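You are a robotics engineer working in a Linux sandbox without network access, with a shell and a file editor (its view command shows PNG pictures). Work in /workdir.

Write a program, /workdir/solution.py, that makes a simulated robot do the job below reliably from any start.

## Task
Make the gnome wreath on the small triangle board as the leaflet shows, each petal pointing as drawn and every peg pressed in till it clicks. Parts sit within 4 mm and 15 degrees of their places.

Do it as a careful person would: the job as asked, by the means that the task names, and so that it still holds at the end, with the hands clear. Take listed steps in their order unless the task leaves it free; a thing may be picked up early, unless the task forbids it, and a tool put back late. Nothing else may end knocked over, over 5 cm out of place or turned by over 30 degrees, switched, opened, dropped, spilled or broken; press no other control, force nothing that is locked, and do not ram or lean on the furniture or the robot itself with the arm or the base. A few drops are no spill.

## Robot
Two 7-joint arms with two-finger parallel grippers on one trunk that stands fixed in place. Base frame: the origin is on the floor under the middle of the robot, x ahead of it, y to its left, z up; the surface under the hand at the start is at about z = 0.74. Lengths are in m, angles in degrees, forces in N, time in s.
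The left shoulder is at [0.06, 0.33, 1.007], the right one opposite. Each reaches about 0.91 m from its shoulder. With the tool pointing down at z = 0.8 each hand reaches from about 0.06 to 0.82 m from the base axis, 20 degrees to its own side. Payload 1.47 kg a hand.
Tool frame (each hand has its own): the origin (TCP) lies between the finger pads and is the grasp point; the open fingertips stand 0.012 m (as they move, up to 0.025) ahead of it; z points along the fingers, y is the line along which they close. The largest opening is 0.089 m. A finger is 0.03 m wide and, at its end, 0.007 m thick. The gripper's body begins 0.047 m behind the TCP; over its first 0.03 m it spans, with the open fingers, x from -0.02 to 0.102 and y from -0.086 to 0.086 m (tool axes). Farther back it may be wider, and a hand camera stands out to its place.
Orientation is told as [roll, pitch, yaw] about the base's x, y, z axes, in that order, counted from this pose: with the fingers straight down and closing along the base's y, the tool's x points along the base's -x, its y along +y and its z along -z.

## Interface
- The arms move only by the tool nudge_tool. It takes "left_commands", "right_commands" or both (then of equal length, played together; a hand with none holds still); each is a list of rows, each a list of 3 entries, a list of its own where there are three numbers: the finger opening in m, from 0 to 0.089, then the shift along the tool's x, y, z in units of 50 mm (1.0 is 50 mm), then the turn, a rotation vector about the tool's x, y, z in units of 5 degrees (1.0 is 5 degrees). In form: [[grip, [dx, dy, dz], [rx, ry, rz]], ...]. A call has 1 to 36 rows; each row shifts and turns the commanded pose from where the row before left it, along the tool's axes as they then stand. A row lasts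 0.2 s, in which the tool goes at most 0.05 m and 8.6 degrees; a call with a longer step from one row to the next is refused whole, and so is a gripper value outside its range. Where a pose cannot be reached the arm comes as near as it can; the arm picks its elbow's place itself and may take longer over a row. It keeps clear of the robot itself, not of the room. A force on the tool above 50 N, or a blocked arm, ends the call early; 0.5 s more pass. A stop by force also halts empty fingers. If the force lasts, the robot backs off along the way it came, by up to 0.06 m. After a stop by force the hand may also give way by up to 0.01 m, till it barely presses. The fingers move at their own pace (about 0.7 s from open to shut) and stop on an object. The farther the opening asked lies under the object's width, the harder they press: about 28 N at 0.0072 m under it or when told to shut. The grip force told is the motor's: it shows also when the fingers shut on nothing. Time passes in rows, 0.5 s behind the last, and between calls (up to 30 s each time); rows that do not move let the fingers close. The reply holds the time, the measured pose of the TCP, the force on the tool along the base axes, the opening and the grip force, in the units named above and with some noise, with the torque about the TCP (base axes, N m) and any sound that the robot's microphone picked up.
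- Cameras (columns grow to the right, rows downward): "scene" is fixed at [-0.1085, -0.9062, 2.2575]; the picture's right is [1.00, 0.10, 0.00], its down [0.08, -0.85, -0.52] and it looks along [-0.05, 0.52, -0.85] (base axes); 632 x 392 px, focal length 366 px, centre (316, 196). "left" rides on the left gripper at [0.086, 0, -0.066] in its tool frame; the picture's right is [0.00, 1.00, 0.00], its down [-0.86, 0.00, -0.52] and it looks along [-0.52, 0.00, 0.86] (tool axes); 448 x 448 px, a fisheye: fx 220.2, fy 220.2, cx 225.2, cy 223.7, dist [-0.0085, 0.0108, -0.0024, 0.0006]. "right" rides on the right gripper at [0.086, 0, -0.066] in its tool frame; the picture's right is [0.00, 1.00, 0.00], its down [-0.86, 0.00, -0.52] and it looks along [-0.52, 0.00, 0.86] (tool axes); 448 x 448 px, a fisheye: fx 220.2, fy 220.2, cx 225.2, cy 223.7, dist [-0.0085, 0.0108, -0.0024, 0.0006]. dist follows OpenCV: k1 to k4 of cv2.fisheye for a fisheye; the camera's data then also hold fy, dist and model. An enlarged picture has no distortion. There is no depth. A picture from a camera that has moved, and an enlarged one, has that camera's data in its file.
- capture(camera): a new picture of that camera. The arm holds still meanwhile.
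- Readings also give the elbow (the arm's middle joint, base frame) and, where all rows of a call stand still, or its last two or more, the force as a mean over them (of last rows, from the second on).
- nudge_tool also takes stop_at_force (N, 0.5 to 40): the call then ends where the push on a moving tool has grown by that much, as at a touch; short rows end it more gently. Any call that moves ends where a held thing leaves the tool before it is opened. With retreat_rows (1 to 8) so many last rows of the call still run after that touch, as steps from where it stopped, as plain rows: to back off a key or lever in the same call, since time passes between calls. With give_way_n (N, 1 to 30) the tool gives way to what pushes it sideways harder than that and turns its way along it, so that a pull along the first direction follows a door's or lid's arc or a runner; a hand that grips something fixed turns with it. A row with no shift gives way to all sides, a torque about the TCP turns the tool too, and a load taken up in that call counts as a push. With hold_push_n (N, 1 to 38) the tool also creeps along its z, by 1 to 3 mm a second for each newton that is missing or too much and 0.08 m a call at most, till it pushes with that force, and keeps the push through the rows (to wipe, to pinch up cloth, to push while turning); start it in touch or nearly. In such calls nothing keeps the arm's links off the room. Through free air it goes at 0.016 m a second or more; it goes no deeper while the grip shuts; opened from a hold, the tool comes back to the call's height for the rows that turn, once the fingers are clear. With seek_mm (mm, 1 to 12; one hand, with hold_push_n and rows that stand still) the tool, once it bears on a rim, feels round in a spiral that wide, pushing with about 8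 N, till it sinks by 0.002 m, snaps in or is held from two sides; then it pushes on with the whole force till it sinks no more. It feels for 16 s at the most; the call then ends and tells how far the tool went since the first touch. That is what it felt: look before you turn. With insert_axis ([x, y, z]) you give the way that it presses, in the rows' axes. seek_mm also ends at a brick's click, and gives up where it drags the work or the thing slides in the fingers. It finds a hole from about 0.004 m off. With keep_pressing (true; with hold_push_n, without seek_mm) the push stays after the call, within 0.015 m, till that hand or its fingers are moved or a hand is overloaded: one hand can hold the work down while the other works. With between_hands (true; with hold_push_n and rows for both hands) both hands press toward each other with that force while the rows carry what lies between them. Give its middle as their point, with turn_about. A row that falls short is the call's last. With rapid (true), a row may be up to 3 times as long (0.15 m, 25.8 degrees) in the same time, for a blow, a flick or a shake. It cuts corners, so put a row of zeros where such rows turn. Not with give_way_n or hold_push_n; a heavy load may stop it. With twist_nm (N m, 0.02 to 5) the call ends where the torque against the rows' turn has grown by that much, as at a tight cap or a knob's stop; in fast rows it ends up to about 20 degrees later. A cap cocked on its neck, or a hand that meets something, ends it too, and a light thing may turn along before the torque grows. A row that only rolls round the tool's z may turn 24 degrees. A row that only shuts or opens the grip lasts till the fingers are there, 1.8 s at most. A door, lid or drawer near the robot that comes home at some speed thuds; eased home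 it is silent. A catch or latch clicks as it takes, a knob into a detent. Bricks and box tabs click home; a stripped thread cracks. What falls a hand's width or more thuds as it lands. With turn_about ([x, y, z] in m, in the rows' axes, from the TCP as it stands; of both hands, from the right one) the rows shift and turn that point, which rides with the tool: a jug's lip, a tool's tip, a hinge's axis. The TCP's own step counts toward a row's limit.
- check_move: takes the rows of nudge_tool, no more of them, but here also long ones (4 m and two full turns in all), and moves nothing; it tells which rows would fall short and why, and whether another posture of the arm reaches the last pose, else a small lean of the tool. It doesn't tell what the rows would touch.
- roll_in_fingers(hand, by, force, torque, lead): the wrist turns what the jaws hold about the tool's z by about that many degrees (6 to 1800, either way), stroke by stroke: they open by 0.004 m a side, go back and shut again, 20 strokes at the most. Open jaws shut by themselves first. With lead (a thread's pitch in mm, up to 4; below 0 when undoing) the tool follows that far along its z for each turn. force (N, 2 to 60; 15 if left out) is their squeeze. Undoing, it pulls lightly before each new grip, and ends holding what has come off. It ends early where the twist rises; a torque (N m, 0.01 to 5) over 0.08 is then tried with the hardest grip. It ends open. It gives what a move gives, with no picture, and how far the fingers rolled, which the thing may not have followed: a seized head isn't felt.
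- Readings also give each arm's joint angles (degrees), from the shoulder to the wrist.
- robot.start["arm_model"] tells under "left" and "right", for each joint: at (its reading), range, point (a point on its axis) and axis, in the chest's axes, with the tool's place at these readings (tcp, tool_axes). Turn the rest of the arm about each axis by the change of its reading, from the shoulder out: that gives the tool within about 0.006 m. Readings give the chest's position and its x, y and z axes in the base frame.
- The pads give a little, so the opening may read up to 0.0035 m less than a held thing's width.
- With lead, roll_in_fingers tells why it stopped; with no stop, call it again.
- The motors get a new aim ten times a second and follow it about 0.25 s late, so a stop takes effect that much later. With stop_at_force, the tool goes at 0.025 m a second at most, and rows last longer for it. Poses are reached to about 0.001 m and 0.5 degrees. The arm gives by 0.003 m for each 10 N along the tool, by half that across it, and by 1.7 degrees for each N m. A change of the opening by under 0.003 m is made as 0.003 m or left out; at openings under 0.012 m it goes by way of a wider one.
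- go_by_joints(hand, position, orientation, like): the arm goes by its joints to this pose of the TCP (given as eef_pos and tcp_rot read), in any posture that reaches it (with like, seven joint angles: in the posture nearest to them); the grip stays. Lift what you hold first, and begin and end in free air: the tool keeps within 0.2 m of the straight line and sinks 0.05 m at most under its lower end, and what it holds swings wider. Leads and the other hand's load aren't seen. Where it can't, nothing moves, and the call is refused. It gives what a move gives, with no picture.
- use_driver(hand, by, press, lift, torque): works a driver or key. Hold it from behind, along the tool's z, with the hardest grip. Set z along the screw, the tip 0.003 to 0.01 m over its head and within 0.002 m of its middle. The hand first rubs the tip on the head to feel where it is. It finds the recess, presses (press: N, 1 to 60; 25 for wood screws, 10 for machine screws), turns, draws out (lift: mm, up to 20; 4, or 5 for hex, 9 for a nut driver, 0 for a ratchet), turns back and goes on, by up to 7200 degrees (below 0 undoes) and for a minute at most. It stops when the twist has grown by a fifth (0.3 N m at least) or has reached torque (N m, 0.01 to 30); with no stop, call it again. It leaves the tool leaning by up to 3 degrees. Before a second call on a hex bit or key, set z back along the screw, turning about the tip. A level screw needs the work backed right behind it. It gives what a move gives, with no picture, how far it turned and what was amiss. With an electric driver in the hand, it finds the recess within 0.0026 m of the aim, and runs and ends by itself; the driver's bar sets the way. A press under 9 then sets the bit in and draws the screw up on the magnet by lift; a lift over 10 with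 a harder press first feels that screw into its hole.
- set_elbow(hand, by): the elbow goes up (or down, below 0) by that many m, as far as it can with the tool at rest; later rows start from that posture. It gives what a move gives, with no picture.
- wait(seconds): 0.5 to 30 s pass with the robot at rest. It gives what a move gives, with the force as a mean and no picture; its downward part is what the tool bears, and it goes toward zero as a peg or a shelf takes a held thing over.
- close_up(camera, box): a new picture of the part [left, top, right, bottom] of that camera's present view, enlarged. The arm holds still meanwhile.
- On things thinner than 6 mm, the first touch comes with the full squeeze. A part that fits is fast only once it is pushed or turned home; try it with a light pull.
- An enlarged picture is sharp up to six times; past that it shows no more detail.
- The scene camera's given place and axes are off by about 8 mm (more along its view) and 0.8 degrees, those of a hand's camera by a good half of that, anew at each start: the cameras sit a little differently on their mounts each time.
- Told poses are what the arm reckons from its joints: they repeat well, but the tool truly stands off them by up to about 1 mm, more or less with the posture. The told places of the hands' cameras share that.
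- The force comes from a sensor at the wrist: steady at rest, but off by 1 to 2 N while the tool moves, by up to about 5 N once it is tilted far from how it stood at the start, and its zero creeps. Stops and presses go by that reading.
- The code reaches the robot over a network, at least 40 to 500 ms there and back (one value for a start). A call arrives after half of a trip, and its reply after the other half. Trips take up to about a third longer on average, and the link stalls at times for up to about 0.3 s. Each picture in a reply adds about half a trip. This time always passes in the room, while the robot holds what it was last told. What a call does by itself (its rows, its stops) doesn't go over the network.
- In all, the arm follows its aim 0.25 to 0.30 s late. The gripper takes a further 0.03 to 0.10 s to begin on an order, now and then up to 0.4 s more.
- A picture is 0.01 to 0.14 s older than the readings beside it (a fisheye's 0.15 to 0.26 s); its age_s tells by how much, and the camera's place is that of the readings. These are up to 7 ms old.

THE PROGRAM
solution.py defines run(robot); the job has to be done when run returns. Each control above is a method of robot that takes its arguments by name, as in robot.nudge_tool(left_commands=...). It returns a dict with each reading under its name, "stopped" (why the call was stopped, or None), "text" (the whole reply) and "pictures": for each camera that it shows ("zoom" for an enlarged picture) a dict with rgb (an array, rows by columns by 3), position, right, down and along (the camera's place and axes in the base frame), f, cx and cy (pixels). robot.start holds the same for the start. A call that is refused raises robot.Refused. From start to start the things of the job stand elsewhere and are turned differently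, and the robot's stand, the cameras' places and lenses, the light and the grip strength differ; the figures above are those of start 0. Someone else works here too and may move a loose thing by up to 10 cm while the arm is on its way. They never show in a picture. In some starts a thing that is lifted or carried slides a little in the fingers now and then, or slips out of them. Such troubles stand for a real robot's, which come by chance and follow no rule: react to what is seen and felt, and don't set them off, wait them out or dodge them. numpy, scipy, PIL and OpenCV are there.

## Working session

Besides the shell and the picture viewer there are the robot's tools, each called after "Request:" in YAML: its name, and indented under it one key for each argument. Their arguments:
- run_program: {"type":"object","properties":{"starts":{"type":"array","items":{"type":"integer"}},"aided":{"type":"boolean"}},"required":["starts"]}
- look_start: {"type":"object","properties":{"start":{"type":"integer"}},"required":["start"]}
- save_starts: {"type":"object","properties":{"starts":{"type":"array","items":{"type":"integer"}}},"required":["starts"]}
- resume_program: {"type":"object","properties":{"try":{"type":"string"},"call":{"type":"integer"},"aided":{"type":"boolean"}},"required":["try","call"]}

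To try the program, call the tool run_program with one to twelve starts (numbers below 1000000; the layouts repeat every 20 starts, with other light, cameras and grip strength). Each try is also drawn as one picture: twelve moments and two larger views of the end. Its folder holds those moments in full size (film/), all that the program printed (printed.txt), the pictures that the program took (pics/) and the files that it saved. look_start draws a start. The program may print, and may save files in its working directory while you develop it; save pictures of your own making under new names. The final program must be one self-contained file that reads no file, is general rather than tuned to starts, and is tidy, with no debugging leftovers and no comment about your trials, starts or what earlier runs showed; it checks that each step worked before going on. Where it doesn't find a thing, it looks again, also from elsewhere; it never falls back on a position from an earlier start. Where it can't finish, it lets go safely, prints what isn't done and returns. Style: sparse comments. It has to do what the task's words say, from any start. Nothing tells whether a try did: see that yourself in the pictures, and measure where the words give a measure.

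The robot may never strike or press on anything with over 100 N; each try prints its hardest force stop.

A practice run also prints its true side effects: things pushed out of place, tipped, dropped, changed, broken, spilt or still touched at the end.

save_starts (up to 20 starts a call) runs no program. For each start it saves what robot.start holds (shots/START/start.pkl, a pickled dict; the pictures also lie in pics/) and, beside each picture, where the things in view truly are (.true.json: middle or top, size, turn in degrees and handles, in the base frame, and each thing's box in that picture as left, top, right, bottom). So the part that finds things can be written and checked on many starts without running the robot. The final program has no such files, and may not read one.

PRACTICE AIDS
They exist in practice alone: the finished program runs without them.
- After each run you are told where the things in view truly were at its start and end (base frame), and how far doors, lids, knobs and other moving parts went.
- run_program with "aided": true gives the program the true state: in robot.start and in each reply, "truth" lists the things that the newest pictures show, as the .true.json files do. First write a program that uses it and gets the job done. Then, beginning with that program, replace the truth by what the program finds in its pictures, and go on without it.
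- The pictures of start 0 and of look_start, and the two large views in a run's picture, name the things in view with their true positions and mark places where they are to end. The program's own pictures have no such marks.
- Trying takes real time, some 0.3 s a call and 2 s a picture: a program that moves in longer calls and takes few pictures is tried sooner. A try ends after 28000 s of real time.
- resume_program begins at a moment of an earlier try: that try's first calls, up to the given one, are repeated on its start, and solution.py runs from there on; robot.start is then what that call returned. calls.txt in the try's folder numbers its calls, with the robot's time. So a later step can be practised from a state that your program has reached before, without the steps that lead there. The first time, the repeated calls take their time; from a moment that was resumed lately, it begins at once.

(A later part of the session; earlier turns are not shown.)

```bash
cd /workdir && cat src/j_grasps.py src/k_plan.py src/dev_job.py src/dev_log.py
```

```text
# ---------------------------------------------------------------- grasps

# G is the tool's pose in the part's frame. Passes counts the hand-overs before it can be pressed in.
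# A part pivots under a hard push unless the grasp is firm.
Grasp = namedtuple('Grasp', 'G width opening passes cost firm')

BALLS = ('nose', 'pompom')
SYMMETRY = {'brim': 2, 'snowflake': 6, 'nose': 24, 'pompom': 24}


def spins(kind):
    return turned(Z, np.linspace(0, 360, SYMMETRY.get(kind, 1), endpoint=False), 0 * Z)


# Small tilts of a grasp that the closing fingers take out again, with their costs.
SKEWS = list(zip(turned(X, (0, -16, 16), 0.018 * Z), (0, 1.2, 1.2)))


def grips(point, approach, closing, depth, width, passes, cost, firm=True):
    """Grasps whose fingertips reach depth past the point, either way round, opened wide or just enough."""
    origin = np.array(point) * MM + approach * (depth * MM - fingertip(width * MM))
    return [Grasp(pose(np.array([np.cross(side, approach), side, approach]).T, origin),
                  width * MM, (width + play) * MM, passes, cost + extra, firm)
            for side in (closing, -closing) for play, extra in ((16, 0), (9, 1))]


def peg_grips():
    return [grasp for turn in range(0, 180, 45) for grasp in grips((0, 0, -1.5), Z, heading(turn * DEG), 0, 6, 1, 7)]


def on_leaf(along):
    return LEAF_ROOT + along * (LEAF_TIP - LEAF_ROOT)


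def petal_grips():
    found = peg_grips() + grips((2.5, 0, 14), -Z, Y, 8, 25, 0, 3, firm=False)
    for x, pitch, cost in ((-4.5, 0, 0), (-4.5, 20, 1), (-3, 40, 2)):
        found += grips((x, 0, 14), rot(-Y * pitch * DEG) @ -Z, Y, 8, 17, 0, cost)
    for pitch in (70, 100, 130, 155, 180, 205, 225):
        found += grips((-1, 0, 6), rot(-Y * pitch * DEG) @ -Z, Y, 6, 17, 2, 0)
    for turn in range(-30, 211, 20):
        for along, depth, cost in ((0.55, 10, 0), (0.55, 4, 1.5), (0.4, 9, 1), (0.68, 8, 0.7)):
            found += grips(on_leaf(along), rot(LEAF_NORMAL * turn * DEG) @ Y, LEAF_NORMAL, depth, 11, 1,
                           cost + 2 * (abs(turn - 90) > 100))
    for pitch in (0, -20, 20):
        for face, passes in ((1, 1), (-1, 2)):
            found += grips(on_leaf(0.5), rot(Y * pitch * DEG) @ LEAF_NORMAL * face, Y, 4, 43, passes, 7 + abs(pitch) / 20)
    return found


def ball_grips(radius, height):
    found = []
    for pitch in range(0, 166, 15):
        approach = rot(Y * pitch * DEG) @ -Z
        for roll in (0, -35, 35) if pitch else (0,):
            for depth, cost in ((10, 0), (6, 0.7)):
                found += grips(height * Z, approach, rot(approach * roll * DEG) @ Y, depth, 2 * radius,
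                               int(pitch > 60), cost + abs(roll) / 35)
    return found


def brim_grips():
    found = []
    for x in (0, -35, 35, -65, 65):
        for pitch in (0, -25, 25):
            cost, R = abs(x) / 40 + abs(pitch) / 25, rot(Y * pitch * DEG)
            found += grips((x, 0, 17.5), R @ -Z, Y, 7, 31, int(abs(x) > 40), cost)
            found += grips((x, 0, 17.5), R @ Z, Y, 7, 31, 1, cost)
            if abs(x) != 35:
                found += grips((x, 0, 17.5), rot(Z * pitch * DEG) @ Y, Z, 7, 35, 1, cost)
    return found


def snowflake_grips():
    knob = [grasp for turn in (0, 30) for grasp in grips((0, 0, 5.5), -Z, heading(turn * DEG), 0, 14.6, 0, 0)]
    return knob + peg_grips() + grips((0, 0, 2.2), Z, X, 1.5, 44, 1, 1) + grips((0, 11, 2.2), -Y, Z, 0, 4, 2, 0)


GRASPS = {'white petal': petal_grips(), 'red petal': petal_grips(), 'brim': brim_grips(),
          'nose': ball_grips(20.8, 20.5), 'pompom': ball_grips(19.4, 24), 'snowflake': snowflake_grips()}


# ---------------------------------------------------------------- planning
# A cost of one is a small drawback; an infinite cost rules a choice out.

PASS_COST = 4.0
HOVER = shift(0.08 * Z)


def cheapest(options, rate, limit=np.inf):
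    """The best of some (least cost, option) pairs under the limit, given a slow rating of what else each costs."""
    best = limit, None
    for least, option in sorted(options, key=lambda pair: pair[0]):
        if least >= best[0]:
            break
        extra, choice = rate(option, best[0] - least)
        if least + extra < best[0]:
            best = least + extra, choice
    return best


def sparse(points, middle):
    """All the points close to the middle, and ever fewer farther out."""
    chance = np.random.default_rng(0).random(len(points))
    return points[chance * ((points - middle) ** 2).sum(1) ** 1.5 < 0.055 ** 3]


def crowding(tool, widths, points, least=-4):
    """The cost of how close the hand comes to the points."""
    gap = min(gripper(width).distance(apply(inv(tool), points)).min() for width in widths) / MM
    return np.inf if gap < least else 0.6 * max(4 - gap, 0) + 2 * max(0.5 - gap, 0)


def tilt(tool):
    return angle(tool[:3, 2], -Z)


def clash(kind, given, width, taken):
    """The cost of how close two hands on one part come. Balls are too small for two."""
    if kind in BALLS or angle(given.G[:3, 2], taken.G[:3, 2]) < 65 * DEG:
        return np.inf
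    holding, opened = (sparse(apply(given.G, gripper(w).skin), SOLIDS[kind].middle) for w in (width, given.width + 10 * MM))
    shut = 0.6 * taken.width
    return max(crowding(taken.G, [taken.opening, shut], holding, least=0.5), crowding(taken.G, [shut], opened, least=0))


@lru_cache(maxsize=None)
def usual_clash(kind, first, second):
    given, taken = GRASPS[kind][first], GRASPS[kind][second]
    return min(clash(kind, given, 0.7 * given.width, taken._replace(G=spin @ taken.G)) for spin in spins(kind))


def starting_anew(grasp):
    """The cost of setting the part down and picking it up again."""
    return 13 + tilt(grasp.G) / (45 * DEG)


class Planner:
    """Plans for a part of this kind that is to fill the place, or with no place only to be moved."""

    def __init__(self, hands, scene, kind, place=None, failures=()):
        self.hands, self.scene, self.kind, self.failures = hands, scene, kind, failures
        self.seat = None if place is None else scene.board @ place
        self.onward = lru_cache(maxsize=None)(self.cost_onward)

    @cached_property
    def around_seat(self):
        return self.surroundings(self.seat[:3, 3])

    def surroundings(self, middle, without=None):
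        table = np.mgrid[-0.25:0.25:0.004, -0.25:0.25:0.004, 0:1].reshape(3, -1).T + [*middle[:2], self.scene.table]
        skins = [apply(T, solid.skin) for solid, T in self.scene.things(middle, 0.2, without)]
        return sparse(np.vstack([table] + skins), middle)

    def seating(self, arm, grasp):
        """The cost of pressing the part in from this grasp, and the tool's pose for it."""
        if grasp.passes or tilt(self.seat @ grasp.G) > 62 * DEG:
            return np.inf, None

        def rate(tool, limit):
            sunk = shift(-4 * MM * Z) @ tool if self.kind in BALLS else tool
            cost = crowding(sunk, (grasp.width, grasp.width + 9 * MM), self.around_seat, least=-1)
            if cost < limit:
                cost += max(arm.strain(tool), arm.strain(HOVER @ tool))
            return cost + self.failures.count(arm) ** 2, tool

        return cheapest([((tilt(self.seat @ grasp.G) / (30 * DEG)) ** 2 + 0.5 * (k > 0), self.seat @ spin @ grasp.G)
                         for k, spin in enumerate(spins(self.kind))], rate)

    def cost_onward(self, arm, index, passes=2):
        """What follows once the arm has this grasp costs so much more than its least count of hand-overs."""
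        if self.seat is None:
            return 0
        grasps = GRASPS[self.kind]

        def rate(taken, limit):
            cost = self.onward(arm.other, taken, passes - 1)
            return cost + (usual_clash(self.kind, index, taken) if cost < limit else 0), None

        options = [(PASS_COST * (1 + taken.passes) + taken.cost, k) for k, taken in enumerate(grasps) if taken.passes < passes]
        limit = min(self.seating(arm, grasps[index])[0], starting_anew(grasps[index]))
        return cheapest([] if self.kind in BALLS else options, rate, limit)[0] - PASS_COST * grasps[index].passes

    def seat_is_free(self):
        return any(self.onward(arm, k, 0) < 10 for k, grasp in enumerate(GRASPS[self.kind]) if not grasp.passes for arm in self.hands)

    def rank(self, part, parts):
        """Loose parts go first, above all from the wreath's room, unless racked ones hem them in."""
        if part.state == 'racked':
            return 0
        racked = [(other.kind, other.T) for other in parts if other.state == 'racked']
        if self.scene.gap_to(part, self.scene.wreath()) < 0.02:
            return -20 - 2 * part.examined
        return (6 if racked and self.scene.gap_to(part, racked) < 0.03 else -14) - 2 * part.examined

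    def choices(self, part):
        """All grasps of the part with their least costs; those that failed before cost more."""
        for index, grasp in enumerate(GRASPS[self.kind]):
            for spin in spins(self.kind):
                G = spin @ grasp.G
                doubt = sum(2.5 * np.exp(-np.abs(G - miss).sum()) + 0.5 * (G[:3, 2] @ miss[:3, 2] > 0.9) for miss in part.misses)
                yield grasp.cost + doubt + PASS_COST * grasp.passes, index, grasp._replace(G=G)

    def pick(self, parts):
        """The best part to take, with the arm, the grasp and the tool's pose."""
        options, around = [], {}
        for part in parts:
            rank = self.rank(part, parts)
            for cost, index, grasp in self.choices(part):
                for skew, extra in SKEWS[:1] if self.kind in BALLS else SKEWS:
                    tool = part.T @ grasp.G @ skew
                    for arm in self.hands if tilt(tool) < 62 * DEG else []:
                        across_body = max(-arm.sign * part.middle[1], -arm.sign * (tool[1, 3] - 0.2 * tool[1, 2]), 0)
                        options.append((rank + cost + extra + (tilt(tool) / (35 * DEG)) ** 2 + across_body * (5 + 30 * across_body),
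                                        (part, arm, index, grasp, tool)))

        def rate(option, limit):
            part, arm, index, grasp, tool = option
            if part not in around:
                way, catches = self.scene.way_out(part)
                around[part] = self.surroundings(part.middle, part), 5.0 * catches + 2 * (way[2] < 1)
            points, cost = around[part]
            cost += crowding(tool, (grasp.width, grasp.opening), points)
            if cost < limit:
                cost += min(0.02 * (gripper(grasp.opening).distance(apply(inv(tool), self.scene.clutter)) < 0).sum(), 3)
                cost += max(arm.strain(tool), arm.strain(tool @ shift(-0.07 * Z)))
            if cost < limit:
                cost += self.onward(arm, index)
            return cost, (part, arm, grasp, tool)

        return cheapest(options, rate)

    def free_spot(self, arm):
        """A tool pose at the table's height, clear of all things and of the places to be filled."""
        scene = self.scene
        things = [(BOARD, scene.board)] + scene.leaflet + [(part.solid, part.T) for part in scene.parts if part is not arm.part]
        things += [(SOLIDS[kind], T) for kind, T in scene.wreath()]
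        taken = cKDTree(np.vstack([scene.clutter] + [apply(T, solid.skin) for solid, T in things])[:, :2])
        spots = [(0.23, y) for y in np.arange(-0.45, 0.46, 0.03)] + [(x, y) for x in (-0.115, 0.115) for y in (0.07, 0.1, 0.13)]
        R = tool_rotation(arm.sign * 90 * DEG)
        if self.kind in BALLS:
            lowering = between(-R @ arm.grasp.G[2, :3], -Z)
            R = rot(unit(lowering) * np.clip(np.linalg.norm(lowering) - 55 * DEG, 0, 35 * DEG)) @ R
        tools = [pose(R, apply(scene.kit, [x, y, TABLE]) + 0.025 * Z) for x, y in spots]
        return cheapest([(100 * max(0.1 - taken.query(tool[:2, 3])[0], 0), tool) for tool in tools],
                        lambda tool, limit: (arm.strain(HOVER @ tool), tool))[1]

    def meeting(self, giver, given, taken):
        """The cost and the part's pose at which both arms hold it with ease."""
        solid, apart = SOLIDS[self.kind], unit(given.G[:3, 2] - taken.G[:3, 2]) * giver.sign
        along = unit(np.cross(apart, np.cross(given.G[:3, 2] + taken.G[:3, 2] + 1e-3 * given.G[:3, 0], apart)))
        level = np.array([np.cross(apart, along), -apart, -along])

        hands = np.vstack([apply(grasp.G @ shift(-back * Z), gripper(grasp.opening).corners)
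                           for grasp in (given, taken) for back in (0, 0.17)] + [solid.corners])

        def rate(T, limit):
            rise = self.scene.rise_over(apply(T, hands))
            T = shift(rise * Z) @ T
            cost = 10 * (rise - self.scene.table - 0.14) + giver.strain(T @ given.G)
            for back in (0, 0.15):
                cost += giver.other.strain(T @ taken.G @ shift(-back * Z)) / 2 if cost < limit else 0
            return cost, T

        poses = [pose(rot(Z * yaw * DEG) @ rot(Y * pitch * DEG) @ level, self.scene.meeting_point) @ shift(-solid.middle)
                 for pitch in range(0, 360, 30) for yaw in (0, -25, 25)]
        return cheapest([(sum((tilt(T @ grasp.G) / (90 * DEG)) ** 4 / 2 for grasp in (given, taken)) + 0.3 * (k % 3 > 0), T)
                         for k, T in enumerate(poses)], rate)

    def hand_over(self, giver, limit):
        """The other arm's best grasp of the part that the giver holds, and the part's pose for it."""
        def rate(option, limit):
            index, grasp = option
            cost = clash(self.kind, giver.grasp, giver.width, grasp)
            if cost < limit:
                cost += self.onward(giver.other, index)
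            if cost >= limit:
                return np.inf, None
            strain, T = self.meeting(giver, giver.grasp, grasp)
            return cost + strain, (grasp, T)

        return cheapest([(PASS_COST + cost, (index, grasp)) for cost, index, grasp in self.choices(giver.part)], rate, limit)[1]


import traceback
REC = open('rec.pkl', 'wb')
def rec(tag, **k):
    def plain(o):
        if isinstance(o, View):
            return dict(view=True, png=cv2.imencode('.png', o.rgb)[1], f=o.f, cx=o.centre[0] + .5, cy=o.centre[1] + .5, side=o.side, tool=o.tool, mount=inv(o.tool) @ o.T, hands=o.hands, cast=o.cast)
        if isinstance(o, Part): return dict(kind=o.kind, T=o.T, state=o.state)
        if isinstance(o, Scene): return dict(kit=o.kit, board=o.board, parts=plain(o.parts), leaflet=[(s.corners, T) for s, T in o.leaflet], clutter=o.clutter)
        if isinstance(o, Grasp): return o._asdict()
        if isinstance(o, dict): return {k: plain(v) for k, v in o.items()}
        if isinstance(o, (list, tuple)): return [plain(v) for v in o]
        return o
    pickle.dump(dict(tag=tag, call=NCALL[0], **plain(k)), REC); REC.flush()
def gname(g): return 'p%d w%d/%d at%s z%s' % (g.passes, g.width*1000, g.opening*1000, np.round((g.G[:3,3]+g.G[:3,2]*fingertip(g.width))*1000).astype(int).tolist(), np.round(g.G[:3,2],1).tolist())
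def delta(A, B, at=0 * Z):
    return '%s mm %s deg' % (np.round((apply(B, at) - apply(A, at)) / MM, 1).tolist(), np.round(rotvec(B[:3, :3] @ A[:3, :3].T) / DEG).astype(int).tolist())
SEEN = []
_look = Arm.look
def look(self, *a):
    v = _look(self, *a); SEEN.append(v); del SEEN[:-6]; return v
Arm.look = look
LASTFIT = [None]
_track = track
def track(*a, **k):
    LASTFIT[0] = _track(*a, **k); return LASTFIT[0]
_print = print
def print(*a, **k):
    if 'file' in k: return _print(*a, **k)
    log('!!', *a); _print('#%d' % NCALL[0], str(a[0]).replace('; trying again', ''))
    SETBACKS[0] += 1
    if SETBACKS[0] > MAXSET: raise KeyboardInterrupt
SETBACKS = [0]; MAXSET = 22
def hook(name, before=None, after=None):
    f = getattr(Job, name)
    def g(self, *a, **k):
        state = before(self, *a, **k) if before else None
        try:
            return f(self, *a, **k)
        finally:
            if after: after(self, state, *a, **k)
    setattr(Job, name, g)
hook('take_stock', None, lambda j, s, views: (rec('stock', views=views, scene=j.scene), log('STOCK', sum(p.state == 'racked' for p in j.scene.parts), len(j.scene.parts), j.scene.wanting(), j.scene.board[:3, 3].round(4), [(k, q.round(2).tolist()) for k, q in j.doubts[:3]])))
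hook('fill', lambda j, kind, place: log('=== FILL', kind, (place[:3, 3] / MM).round().tolist()))
hook('examine', lambda j, p: p.T, lambda j, T, p: (rec('examine', views=SEEN[-5:], part=p, before=T, scene=j.scene), log('EXAMINE', p.kind, p.middle.round(3), p.examined, delta(T, p.T))))
hook('look_for', lambda j, *a: len(j.scene.parts), lambda j, n, kind, spot, *a: (rec('lookfor', views=SEEN[-5:], kind=kind, spot=spot, scene=j.scene), log('LOOKFOR', kind, spot.round(3), len(j.scene.parts) - n)))
hook('pick', lambda j, p, arm, g, G: log('PICK', p.kind, p.state, p.middle.round(3), arm.side, gname(g), 'tilt %d skew %d' % (tilt(p.T @ G) / DEG, angle(G[:3, 2], g.G[:3, 2]) / DEG)))
hook('last_look', lambda j, arm, p: p.T, lambda j, T, arm, p: (rec('last', views=SEEN[-1:], part=p, before=T, scene=j.scene), log('LAST %.2f' % LASTFIT[0].score, delta(T, LASTFIT[0].T))))
_fih = fit_in_hand
def fit_in_hand(part, grasp, width, views):
    fit = _fih(part, grasp, width, views)
    rec('inspect', views=views, kind=part.kind, grasp=grasp, fit=fit.T, width=width)
    log('INSPECT %.2f w%.1f' % (fit.score, width / MM), delta(inv(grasp.G), fit.T))
    return fit
hook('drag', lambda j, p: log('DRAG', p.kind, p.middle.round(3)))
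hook('set_down', lambda j, arm: log('SETDOWN', arm.side, arm.part.kind))
hook('tamp', lambda j, p: log('TAMP', p.kind))
hook('hand_over', lambda j, giver, g, T: log('HANDOVER from', giver.side, gname(g), 'tilts %d %d' % (tilt(T @ giver.grasp.G) / DEG, tilt(T @ g.G) / DEG)))
hook('locate_board', lambda j, *a: j.scene.board, lambda j, T, arm, place: (rec('board', views=SEEN[-1:], before=T, scene=j.scene, place=place, held=arm.T @ inv(arm.grasp.G)), log('BOARD %.2f' % LASTFIT[0].score, delta(T, j.scene.board))))
hook('press', lambda j, arm, place, tool: log('PRESS', arm.side, 'tilt %d' % (tilt(tool) / DEG), 'goal', tool[:3, 3].round(4)))
def final_look(j):
    views = j.circle(apply(j.scene.board, [0, -0.05, 0]), 0.2)
    rec('final', views=views, scene=j.scene)
_wind = Job.wind_up
def wind_up(j):
    if not any(a.part for a in j.hands): final_look(j)
    _wind(j)
Job.wind_up = wind_up
_run = run
def run(robot):
    try:
        _run(robot)
    except KeyboardInterrupt:
        _print('too many setbacks')
    except Exception:
        log(traceback.format_exc()); _print(traceback.format_exc()[-500:])


import pickle, time
LOG = open('log.txt', 'w')
def log(*a):
    print(*a, file=LOG, flush=True)
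_call = Hands.call
NCALL = [0]
def _logged(self, control, **k):
    t0 = time.time()
    r = _call(self, control, **k)
    NCALL[0] += 1
    side = k.get('hand') or k.get('camera') or ('left' if 'left_commands' in k else 'right')
    extra = {a: v for a, v in r.items() if not any(a.endswith(e) for e in ('_eef_pos', '_tcp_rot', '_force', '_torque', '_grip_width', '_joint angles', '_elbow', 'mean force')) and a not in ('text', 't', 'pictures', 'truth', 'chest position', 'chest axes', 'stopped') and 'allow' not in a}
    opts = {a: v for a, v in k.items() if not a.endswith('commands') and a not in ('hand', 'camera', 'position', 'orientation', 'like')}
    if control == 'check_move':
        log('   #%d check' % NCALL[0], side[0], r['text'][:300].replace('\n', ' | '))
    elif control == 'close_up':
        log('   #%d pic' % NCALL[0], side[0], '%.1fs' % (time.time() - t0))
    else:
        log('   #%d' % NCALL[0], r.get('t'), control[:5], side[0], len(k.get(side + '_commands', [])), opts or '', r.get(side + '_eef_pos'), r.get(side + '_tcp_rot'), 'F', r.get(side + '_force'), 'w', r.get(side + '_grip_width'),
            'q', [int(v) for v in r.get(side + '_joint angles', [])], 'e', r.get(side + '_elbow', [0] * 3)[2], extra or '', 'STOP ' + str(r['stopped']) if r.get('stopped') else '', 'SHORT' if 'out of reach' in r['text'] else '', '%.1fs' % (time.time() - t0))
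    return r
Hands.call = _logged
def dump(name, obj):
    def plain(o):
        if isinstance(o, View):
            return dict(view=True, rgb=o.rgb, f=o.f, cx=o.centre[0] + .5, cy=o.centre[1] + .5, side=o.side, tool=o.tool, mount=inv(o.tool) @ o.T, hands=o.hands, cast=o.cast)
        if isinstance(o, dict): return {k: plain(v) for k, v in o.items()}
        if isinstance(o, (list, tuple)): return [plain(v) for v in o]
        return o
    pickle.dump(plain(obj), open(name + '.pkl', 'wb'))
```

```bash
cd /workdir && cat src/b_shapes.py src/e_track.py src/f_models.py
```

```text
# ---------------------------------------------------------------- shapes

def across(axis):
    u = unit(np.cross(axis, X if abs(axis[0]) < 0.9 else Y))
    return u, np.cross(axis, u)


def directions(count):
    """Unit vectors spread evenly over the sphere."""
    z = 1 - (2 * np.arange(count) + 1) / count
    turn = np.arange(count) * np.pi * (3 - np.sqrt(5))
    return np.c_[np.sqrt(1 - z * z) * np.cos(turn), np.sqrt(1 - z * z) * np.sin(turn), z]


def thin_out(points, spacing):
    return points[np.unique(np.round(points / spacing), axis=0, return_index=True)[1]]


def box(xs, ys, zs):
    return np.array([(x, y, z) for x in xs for y in ys for z in zs], float)


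def lathe(*rings, sides=16, at=(0, 0)):
    """Corners of a body of revolution about z, from (height, radius) pairs."""
    turn = np.arange(sides) * 2 * np.pi / sides
    return np.vstack([np.c_[at[0] + r * np.cos(turn), at[1] + r * np.sin(turn), np.full(sides, z)] for z, r in rings])


# How each colour stands out from the wood and the table, in the tones of View.tones.
WHITE, RED, BLUE, PEACH = (0.45, -1.0, -1.7), (0.0, 1.5, -0.5), (0.0, -1.2, -1.0), (0.0, 2.0, -2.0)


class Solid:
    """A union of convex pieces, each given by its corners in millimetres."""

    def __init__(self, *pieces, contrasts=None):
        self.contrasts = np.array(contrasts or [WHITE] * len(pieces))
        self.hulls = [ConvexHull(piece * MM) for piece in pieces]
        self.pieces = [hull.points[hull.vertices] for hull in self.hulls]
        self.corners = np.vstack(self.pieces)
        self.middle = (self.corners.min(0) + self.corners.max(0)) / 2
        self.radius = np.linalg.norm(self.corners - self.middle, axis=1).max()
        planes = [np.unique(hull.equations.round(7), axis=0) for hull in self.hulls]
        ends = np.cumsum([len(p) for p in planes])
        self.spans = [slice(end - len(p), end) for p, end in zip(planes, ends)]
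        self.normals, self.offsets = np.split(np.vstack(planes).astype(np.float32), [3], axis=1)

    def most(self, values):
        """The greatest of each piece's values, given one row of them for each plane."""
        return np.array([values[span].max(0) for span in self.spans])

    def distance(self, points):
        """How far the points lie outside, at least; below zero inside."""
        return self.most(self.normals @ np.float32(points.T) + self.offsets).min(0)

    def entry(self, eye, points):
        """Where the rays from the eye enter, as a share of the way to the points."""
        closing = self.normals @ np.float32((points - eye).T)
        share = -(self.normals @ np.float32(eye[:, None]) + self.offsets) / np.where(closing == 0, 1e-12, closing)
        enters = self.most(np.where(closing < 0, share, 0))
        leaves = -self.most(np.where(closing < 0, -np.inf, -share))
        return np.where((enters < leaves) & (enters > 0), enters, np.inf).min(0)

    def outline(self, eye, spacing):
        """Points of the silhouette seen from the eye, their outward normals and their contrasts."""
        axis = unit(self.middle - eye)
        plane = np.array(across(axis)).T
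        points, normals = [], []
        for corners in self.pieces:
            flat = (corners - eye) @ plane / ((corners - eye) @ axis)[:, None]
            order = cv2.convexHull(flat.astype(np.float32), returnPoints=False)[:, 0]
            sides = np.roll(corners[order], -1, 0) - corners[order]
            lengths = np.linalg.norm(np.cross(sides, axis), axis=1)
            marks = np.arange(min(spacing, lengths.sum()) / 2, lengths.sum(), spacing)
            k = np.searchsorted(np.cumsum(lengths), marks)
            points.append(corners[order][k] + sides[k] * (1 - (np.cumsum(lengths)[k] - marks) / lengths[k])[:, None])
            normals.append(unit(np.cross(sides[k], points[-1] - eye)))
        contrasts = np.repeat(self.contrasts, [len(p) for p in points], axis=0)
        points, normals = np.vstack(points), np.vstack(normals)
        free = np.isinf(self.entry(eye, points + 0.6 * MM * normals))
        return points[free], normals[free], contrasts[free]

    def squashed(self, tool, share):
        """The solid as it looks when fingers at this pose pinch it to a share of its width."""
        pinch = tool @ np.diag([1, share, 1, 1]) @ inv(tool)
        return Solid(*[apply(pinch, piece) / MM for piece in self.pieces], contrasts=self.contrasts.tolist())

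    @cached_property
    def skin(self):
        """Points all over the surface."""
        corners = np.vstack([hull.points[hull.simplices] for hull in self.hulls])
        areas = np.linalg.norm(np.cross(corners[:, 1] - corners[:, 0], corners[:, 2] - corners[:, 0]), axis=1) / 2
        chance = np.random.default_rng(0)
        picks = chance.choice(len(areas), int(areas.sum() / (1.5 * MM) ** 2), p=areas / areas.sum())
        points = np.einsum('ij,ijk->ik', chance.dirichlet([0.7] * 3, len(picks)), corners[picks])
        points = thin_out(np.vstack([self.corners, points]), 3 * MM)
        return points[self.distance(points) > -0.5 * MM]


def fingertip(width):
    """How far the fingertips stand ahead of the TCP at this opening."""
    return np.sqrt(0.055 ** 2 - (width / 2 - 0.0078) ** 2) - 0.030


@lru_cache(maxsize=None)
def gripper_at(millimetres):
    w, tip = millimetres / 2, fingertip(millimetres * MM) / MM
    finger = [box((-16, 16), (w, w + 7.5), (tip - 40, tip)),
              box((-9, 9), (w, w + 14.5), (tip - 40, tip - 9)),
              np.vstack([box((-16, 16), (w + 4, w + 20), (tip - 53, tip - 39)),
                         box((-16, 16), (4, 58 + 0.63 * w), (-62, -42))])]
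    return Solid(*finger, *[piece * [1, -1, 1] for piece in finger],
                 box((-21, 21), (-46, 46), (-130, -47)), box((0, 112), (-32, 32), (-110, -58)),
                 box((-59, -20), (-20, 20), (-126, -84)), box((-45, 45), (-48, 48), (-300, -105)))


def gripper(width):
    return gripper_at(int(round(width / MM)))


# ---------------------------------------------------------------- fitting a shape to pictures

def in_sight(view, points, screens):
    """Which points the picture shows, past the hands and the screens (pairs of solid and pose)."""
    seen = view.holds(view.project(points), 3)
    way = np.linalg.norm(points - view.eye, axis=1)
    for solid, T in [(gripper(width), T) for T, width in view.hands] + screens:
        back = inv(T)
        seen &= solid.entry(apply(back, view.eye), apply(back, points)) > 1 - 1.5 * MM / way
    return seen


def nearest_edges(view, points, normals, contrasts, span):
    """How far along each normal the likeliest edge lies, and how clear it is."""
    pixel = np.median(np.linalg.norm(view.project(points + MM * normals) - view.project(points), axis=1))
    step = max(0.7 / pixel, 0.35) * MM
    marks = np.arange(-int(span / step) - 2, int(span / step) + 3) * step
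    along = np.cross(normals, unit(points - view.eye))[:, None] * np.array([[-2], [0], [2]]) * step
    light = view.sample(view.light, (points[:, None] + along)[:, :, None] + normals[:, None, None] * marks[:, None])
    tones = light / light.mean((1, 2), keepdims=True) @ TONES
    change = np.gradient(tones.mean(1), axis=1)
    rise = np.maximum(-np.einsum('ijk,ik->ij', change, contrasts), 0) + 0.35 * np.linalg.norm(change, axis=-1)
    rise -= np.linalg.norm(tones[:, 2] - tones[:, 0], axis=-1) / 8
    rise *= 0.5 * MM / step
    before, here, after = rise[:, :-2], rise[:, 1:-1], rise[:, 2:]
    peaks = np.where((here >= before) & (here > after), np.maximum(here - 0.005, 0), 0)
    best = np.arange(len(points)), (peaks * np.exp(-(marks[1:-1] / span) ** 2)).argmax(1)
    fine = (after - before)[best] / np.maximum(2 * (2 * here - before - after)[best], 1e-6)
    return marks[1:-1][best[1]] + step * np.clip(fine, -1, 1), peaks[best] / (peaks[best] + 0.03)


def outline_edges(solid, T, views, screens, span, swell, sway):
    found, spacing = [np.zeros((0, 9))], max(solid.radius / 25, 1.5 * MM)
    for view in views:
        right = view.T[:3, 0]
        points, normals, contrasts = solid.outline(apply(inv(T), view.eye), spacing)
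        points, normals = apply(T, points + swell * normals) + sway * right, normals @ T[:3, :3].T
        seen = in_sight(view, points + MM * normals, screens)
        if seen.any():
            offsets, clear = nearest_edges(view, points[seen], normals[seen], contrasts[seen], span)
            found.append(np.c_[points[seen], normals[seen], normals[seen] @ right, offsets, clear])
    found = np.vstack(found)
    return found[:, :3], found[:, 3:6], *found[:, 6:].T


# How freely a fit may shift along x, y, z, turn about them, and sway.
ANY_WAY, LEVEL = (1, 1, 1, 1, 1, 1, 0), (1, 1, 0, 0, 0, 1, 0)
Fit = namedtuple('Fit', 'T score merit')


def track(solid, T, views, screens, spans=(4, 3, 2, 1.5), freedom=ANY_WAY, pivot=None, chance=0.2):
    """The pose near T whose outline lies on the pictures' edges, with the share of it that does.

    Its merit counts the matches beyond those expected by chance. Two more unknowns are fitted: the
    sway, a sideways error of the camera's place, and how far blur makes the outline swell.
    """
    stiffness = np.diag(np.r_[np.repeat([0.3, 3e-5, 0.3], [3, 3, 1]) / (np.square(freedom) + 1e-8), 10])
    pivot, total = apply(T, solid.middle) if pivot is None else pivot, np.zeros(8)
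    for span in np.array(spans) * MM:
        points, normals, sideways, offsets, clear = outline_edges(solid, T, views, screens, span, total[7], total[6])
        if len(points) < 12:
            return Fit(T, 0.0, -np.inf)
        J = np.c_[normals, np.cross(points - pivot - total[:3], normals), sideways, np.ones(len(points))]
        step = np.zeros(8)
        for softness in (1, 0.5, 0.3, 0.25):
            weights = clear / (1 + ((offsets - J @ step) / (softness * span)) ** 2) ** 2
            step = np.linalg.solve(J.T * weights @ J + stiffness, J.T * weights @ offsets - stiffness @ total)
        matches = clear * np.exp(-((offsets - J @ step) / MM) ** 2)
        T = shift(pivot + total[:3]) @ twist(step) @ shift(-pivot - total[:3]) @ T
        total += step
    return Fit(T, matches.mean(), (matches - chance).sum() / len(views))


def best_fit(solid, starts, views, screens, penalty=lambda T: 0, **limits):
    """Tracks from many starts and drops the worse ones round by round."""
    for spans in ((5, 3.5), (3, 2), (3, 2, 1.5)):
        fits = [track(solid, T, views, screens, spans, **limits) for T in starts]
        fits.sort(key=lambda fit: penalty(fit.T) - fit.merit)
        starts = [fit.T for fit in fits[:max(len(fits) // 4, 3)]]
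    return fits[0]


# ---------------------------------------------------------------- the kit and its parts
# Sizes are in millimetres. The board's frame has its origin on top, between the brim's holes,
# with y toward the tip. A part's frame has its origin at the foot, with the peg along -z.

TABLE_HEIGHT = 0.74
TABLE = -22.2 * MM
PEG = 11 * MM
LEAF_ROOT, LEAF_TIP = np.array([6.5, 0, 15.1]), np.array([84.0, 0, 49.0])
LEAF_AXIS = unit(LEAF_TIP - LEAF_ROOT)
LEAF_NORMAL = np.cross(LEAF_AXIS, Y)


def peg(x=0):
    return lathe((-11.2, 0.7), (-7.7, 3), (2, 3), sides=12, at=(x, 0))


def ball(radius, height):
    return directions(140) * radius * 1.008 + height * Z


def petal(colour):
    sections = [(0, 7, 3), (0.22, 15.5, 3.8), (0.36, 19.5, 4.2), (0.5, 21.5, 4.1), (0.64, 20, 3.8),
                (0.78, 15.5, 2.7), (0.9, 8.6, 1.5), (1, 1.2, 0.5)]
    ring = lathe((0, 1), sides=8)
    leaf = np.vstack([LEAF_ROOT + s * (LEAF_TIP - LEAF_ROOT) + ring[:, :1] * wide * Y + ring[:, 1:2] * thick * LEAF_NORMAL
                      for s, wide, thick in sections])
    return Solid(lathe((0, 8.5), (22.6, 8.5)), leaf, peg(), contrasts=[colour, colour, WHITE])


def snowflake():
    arm = box((-2.7, 2.7), (0, 24), (0.8, 3.6))
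    twigs = [box((-1.9, 1.9), (0, 7.4), (0.8, 3.6)) @ rot(Z * side).T + 15 * Y for side in (-1, 1)]
    blue = [piece @ rot(Z * k * 60 * DEG).T for k in range(6) for piece in [arm] + twigs]
    knob = lathe((1, 7.3), (10.5, 7.3), (14, 6.3), (16.8, 3.6), (17.8, 0.1))
    return Solid(*blue, knob, peg(), contrasts=[BLUE] * 18 + [WHITE] * 2)


def brim():
    body = np.vstack([box((-82.5, 82.5), (-12, 12), (35, 34)), box((-83.5, 83.5), (-15.5, 15.5), (6, 30)),
                      box((-79, 79), (-12, 12), (0, 1))])
    return Solid(body, peg(-40), peg(40))


SOLIDS = {
    'white petal': petal(WHITE),
    'red petal': petal(RED),
    'brim': brim(),
    'nose': Solid(ball(20.8, 20.5), peg(), contrasts=[PEACH, WHITE]),
    'pompom': Solid(ball(19.4, 24), lathe((0, 6), (10, 6)), peg()),
    'snowflake': snowflake(),
}

TOPS = {'white petal': 22.6, 'red petal': 22.6, 'brim': 35, 'nose': 41.3, 'pompom': 43.4, 'snowflake': 17.8}


def seat(x, y, z=0, turn=0):
    return pose(rot(Z * turn * DEG), np.array([x, y, z]) * MM)


def row(turn, *spots):
    return [seat(side * x, y, turn=turn) for x, y in spots for side in ((1, -1) if x else (1,))]


# The leaflet's steps, in their order.
STEPS = [
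    ('white petal', row(-90, (0, -146), (44, -134), (88, -121))),
    ('white petal', row(-90, (22, -94), (66, -81))),
    ('brim', [seat(0, 0)]),
    ('nose', [seat(0, -43)]),
    ('white petal', row(-90, (54, -41))),
    ('red petal', row(90, (23, 75))),
    ('red petal', row(90, (0, 35), (46, 35))),
    ('pompom', [seat(0, 182)]),
    ('snowflake', [seat(0, 0, 35)]),
]
PLACES = [(kind, place) for kind, places in STEPS for place in places]

HOLES = np.array([T[:3, 3] for kind, T in PLACES if kind not in ('brim', 'snowflake')] + [X * 0.04, X * -0.04])

HOLDERS = (
    [('white petal', seat(x, -259.8, 1, -90)) for x in range(-135, 136, 54)]
    + [('white petal', seat(x, -366.8, 1, -90)) for x in range(-108, 109, 54)]
    + [('red petal', seat(x, 336, 1, 90)) for x in range(-120, 121, 60)]
    + [('brim', seat(55, 270.5, 1)), ('nose', seat(-105, 270.5, 1)),
       ('pompom', seat(-110, 193, 1)), ('snowflake', seat(110, 193, 1))])

HOLDER_HOLES = np.array([apply(T, X * x) for kind, T in HOLDERS for x in ((-0.04, 0.04) if kind == 'brim' else (0,))])

BOARD = Solid(np.vstack([lathe((-13, 10), (0, 10), at=at) for at in ((118, -150.6), (-118, -150.6), (7, 188), (-7, 188))]))

RACKS = Solid(
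    box((-164.5, 164.5), (-451, 428), (-22, -13)),
    box((-148, 148), (-273, -247), (-13, 1)), box((-148, 148), (-298.5, -292), (-13, 27.5)),
    box((-121, 121), (-380, -354), (-13, 1)), box((-121, 121), (-405.5, -399), (-13, 27.5)),
    box((-133, 133), (323, 349), (-13, 1)), box((-133, 133), (368, 374.5), (-13, 27.5)),
    box((-125, 125), (257.5, 284), (-13, 1)),
    box((-123, -97), (180, 206), (-13, 1)), box((97, 123), (180, 206), (-13, 1)))

# The least share of its outline and of its colour that the pictures must show of a part.
EVIDENCE = {'white petal': (0.4, 0.5), 'red petal': (0.4, 0.6), 'brim': (0.45, 0.7), 'nose': (0.3, 0.7),
            'pompom': (0.24, 0.6), 'snowflake': (0.3, 0.4)}


def has_colour(kind, tones):
    red, yellow = tones[..., 1], tones[..., 2]
    if kind == 'red petal':
        return red > 0.7
    if kind == 'snowflake':
        return (red < -0.08) & (yellow < -0.04)
    if kind == 'nose':
        return (red > 0.12) & (red < 0.6) & (red - yellow > -0.07)
    return (np.abs(red) < 0.13) & (np.abs(yellow) < 0.2)
```

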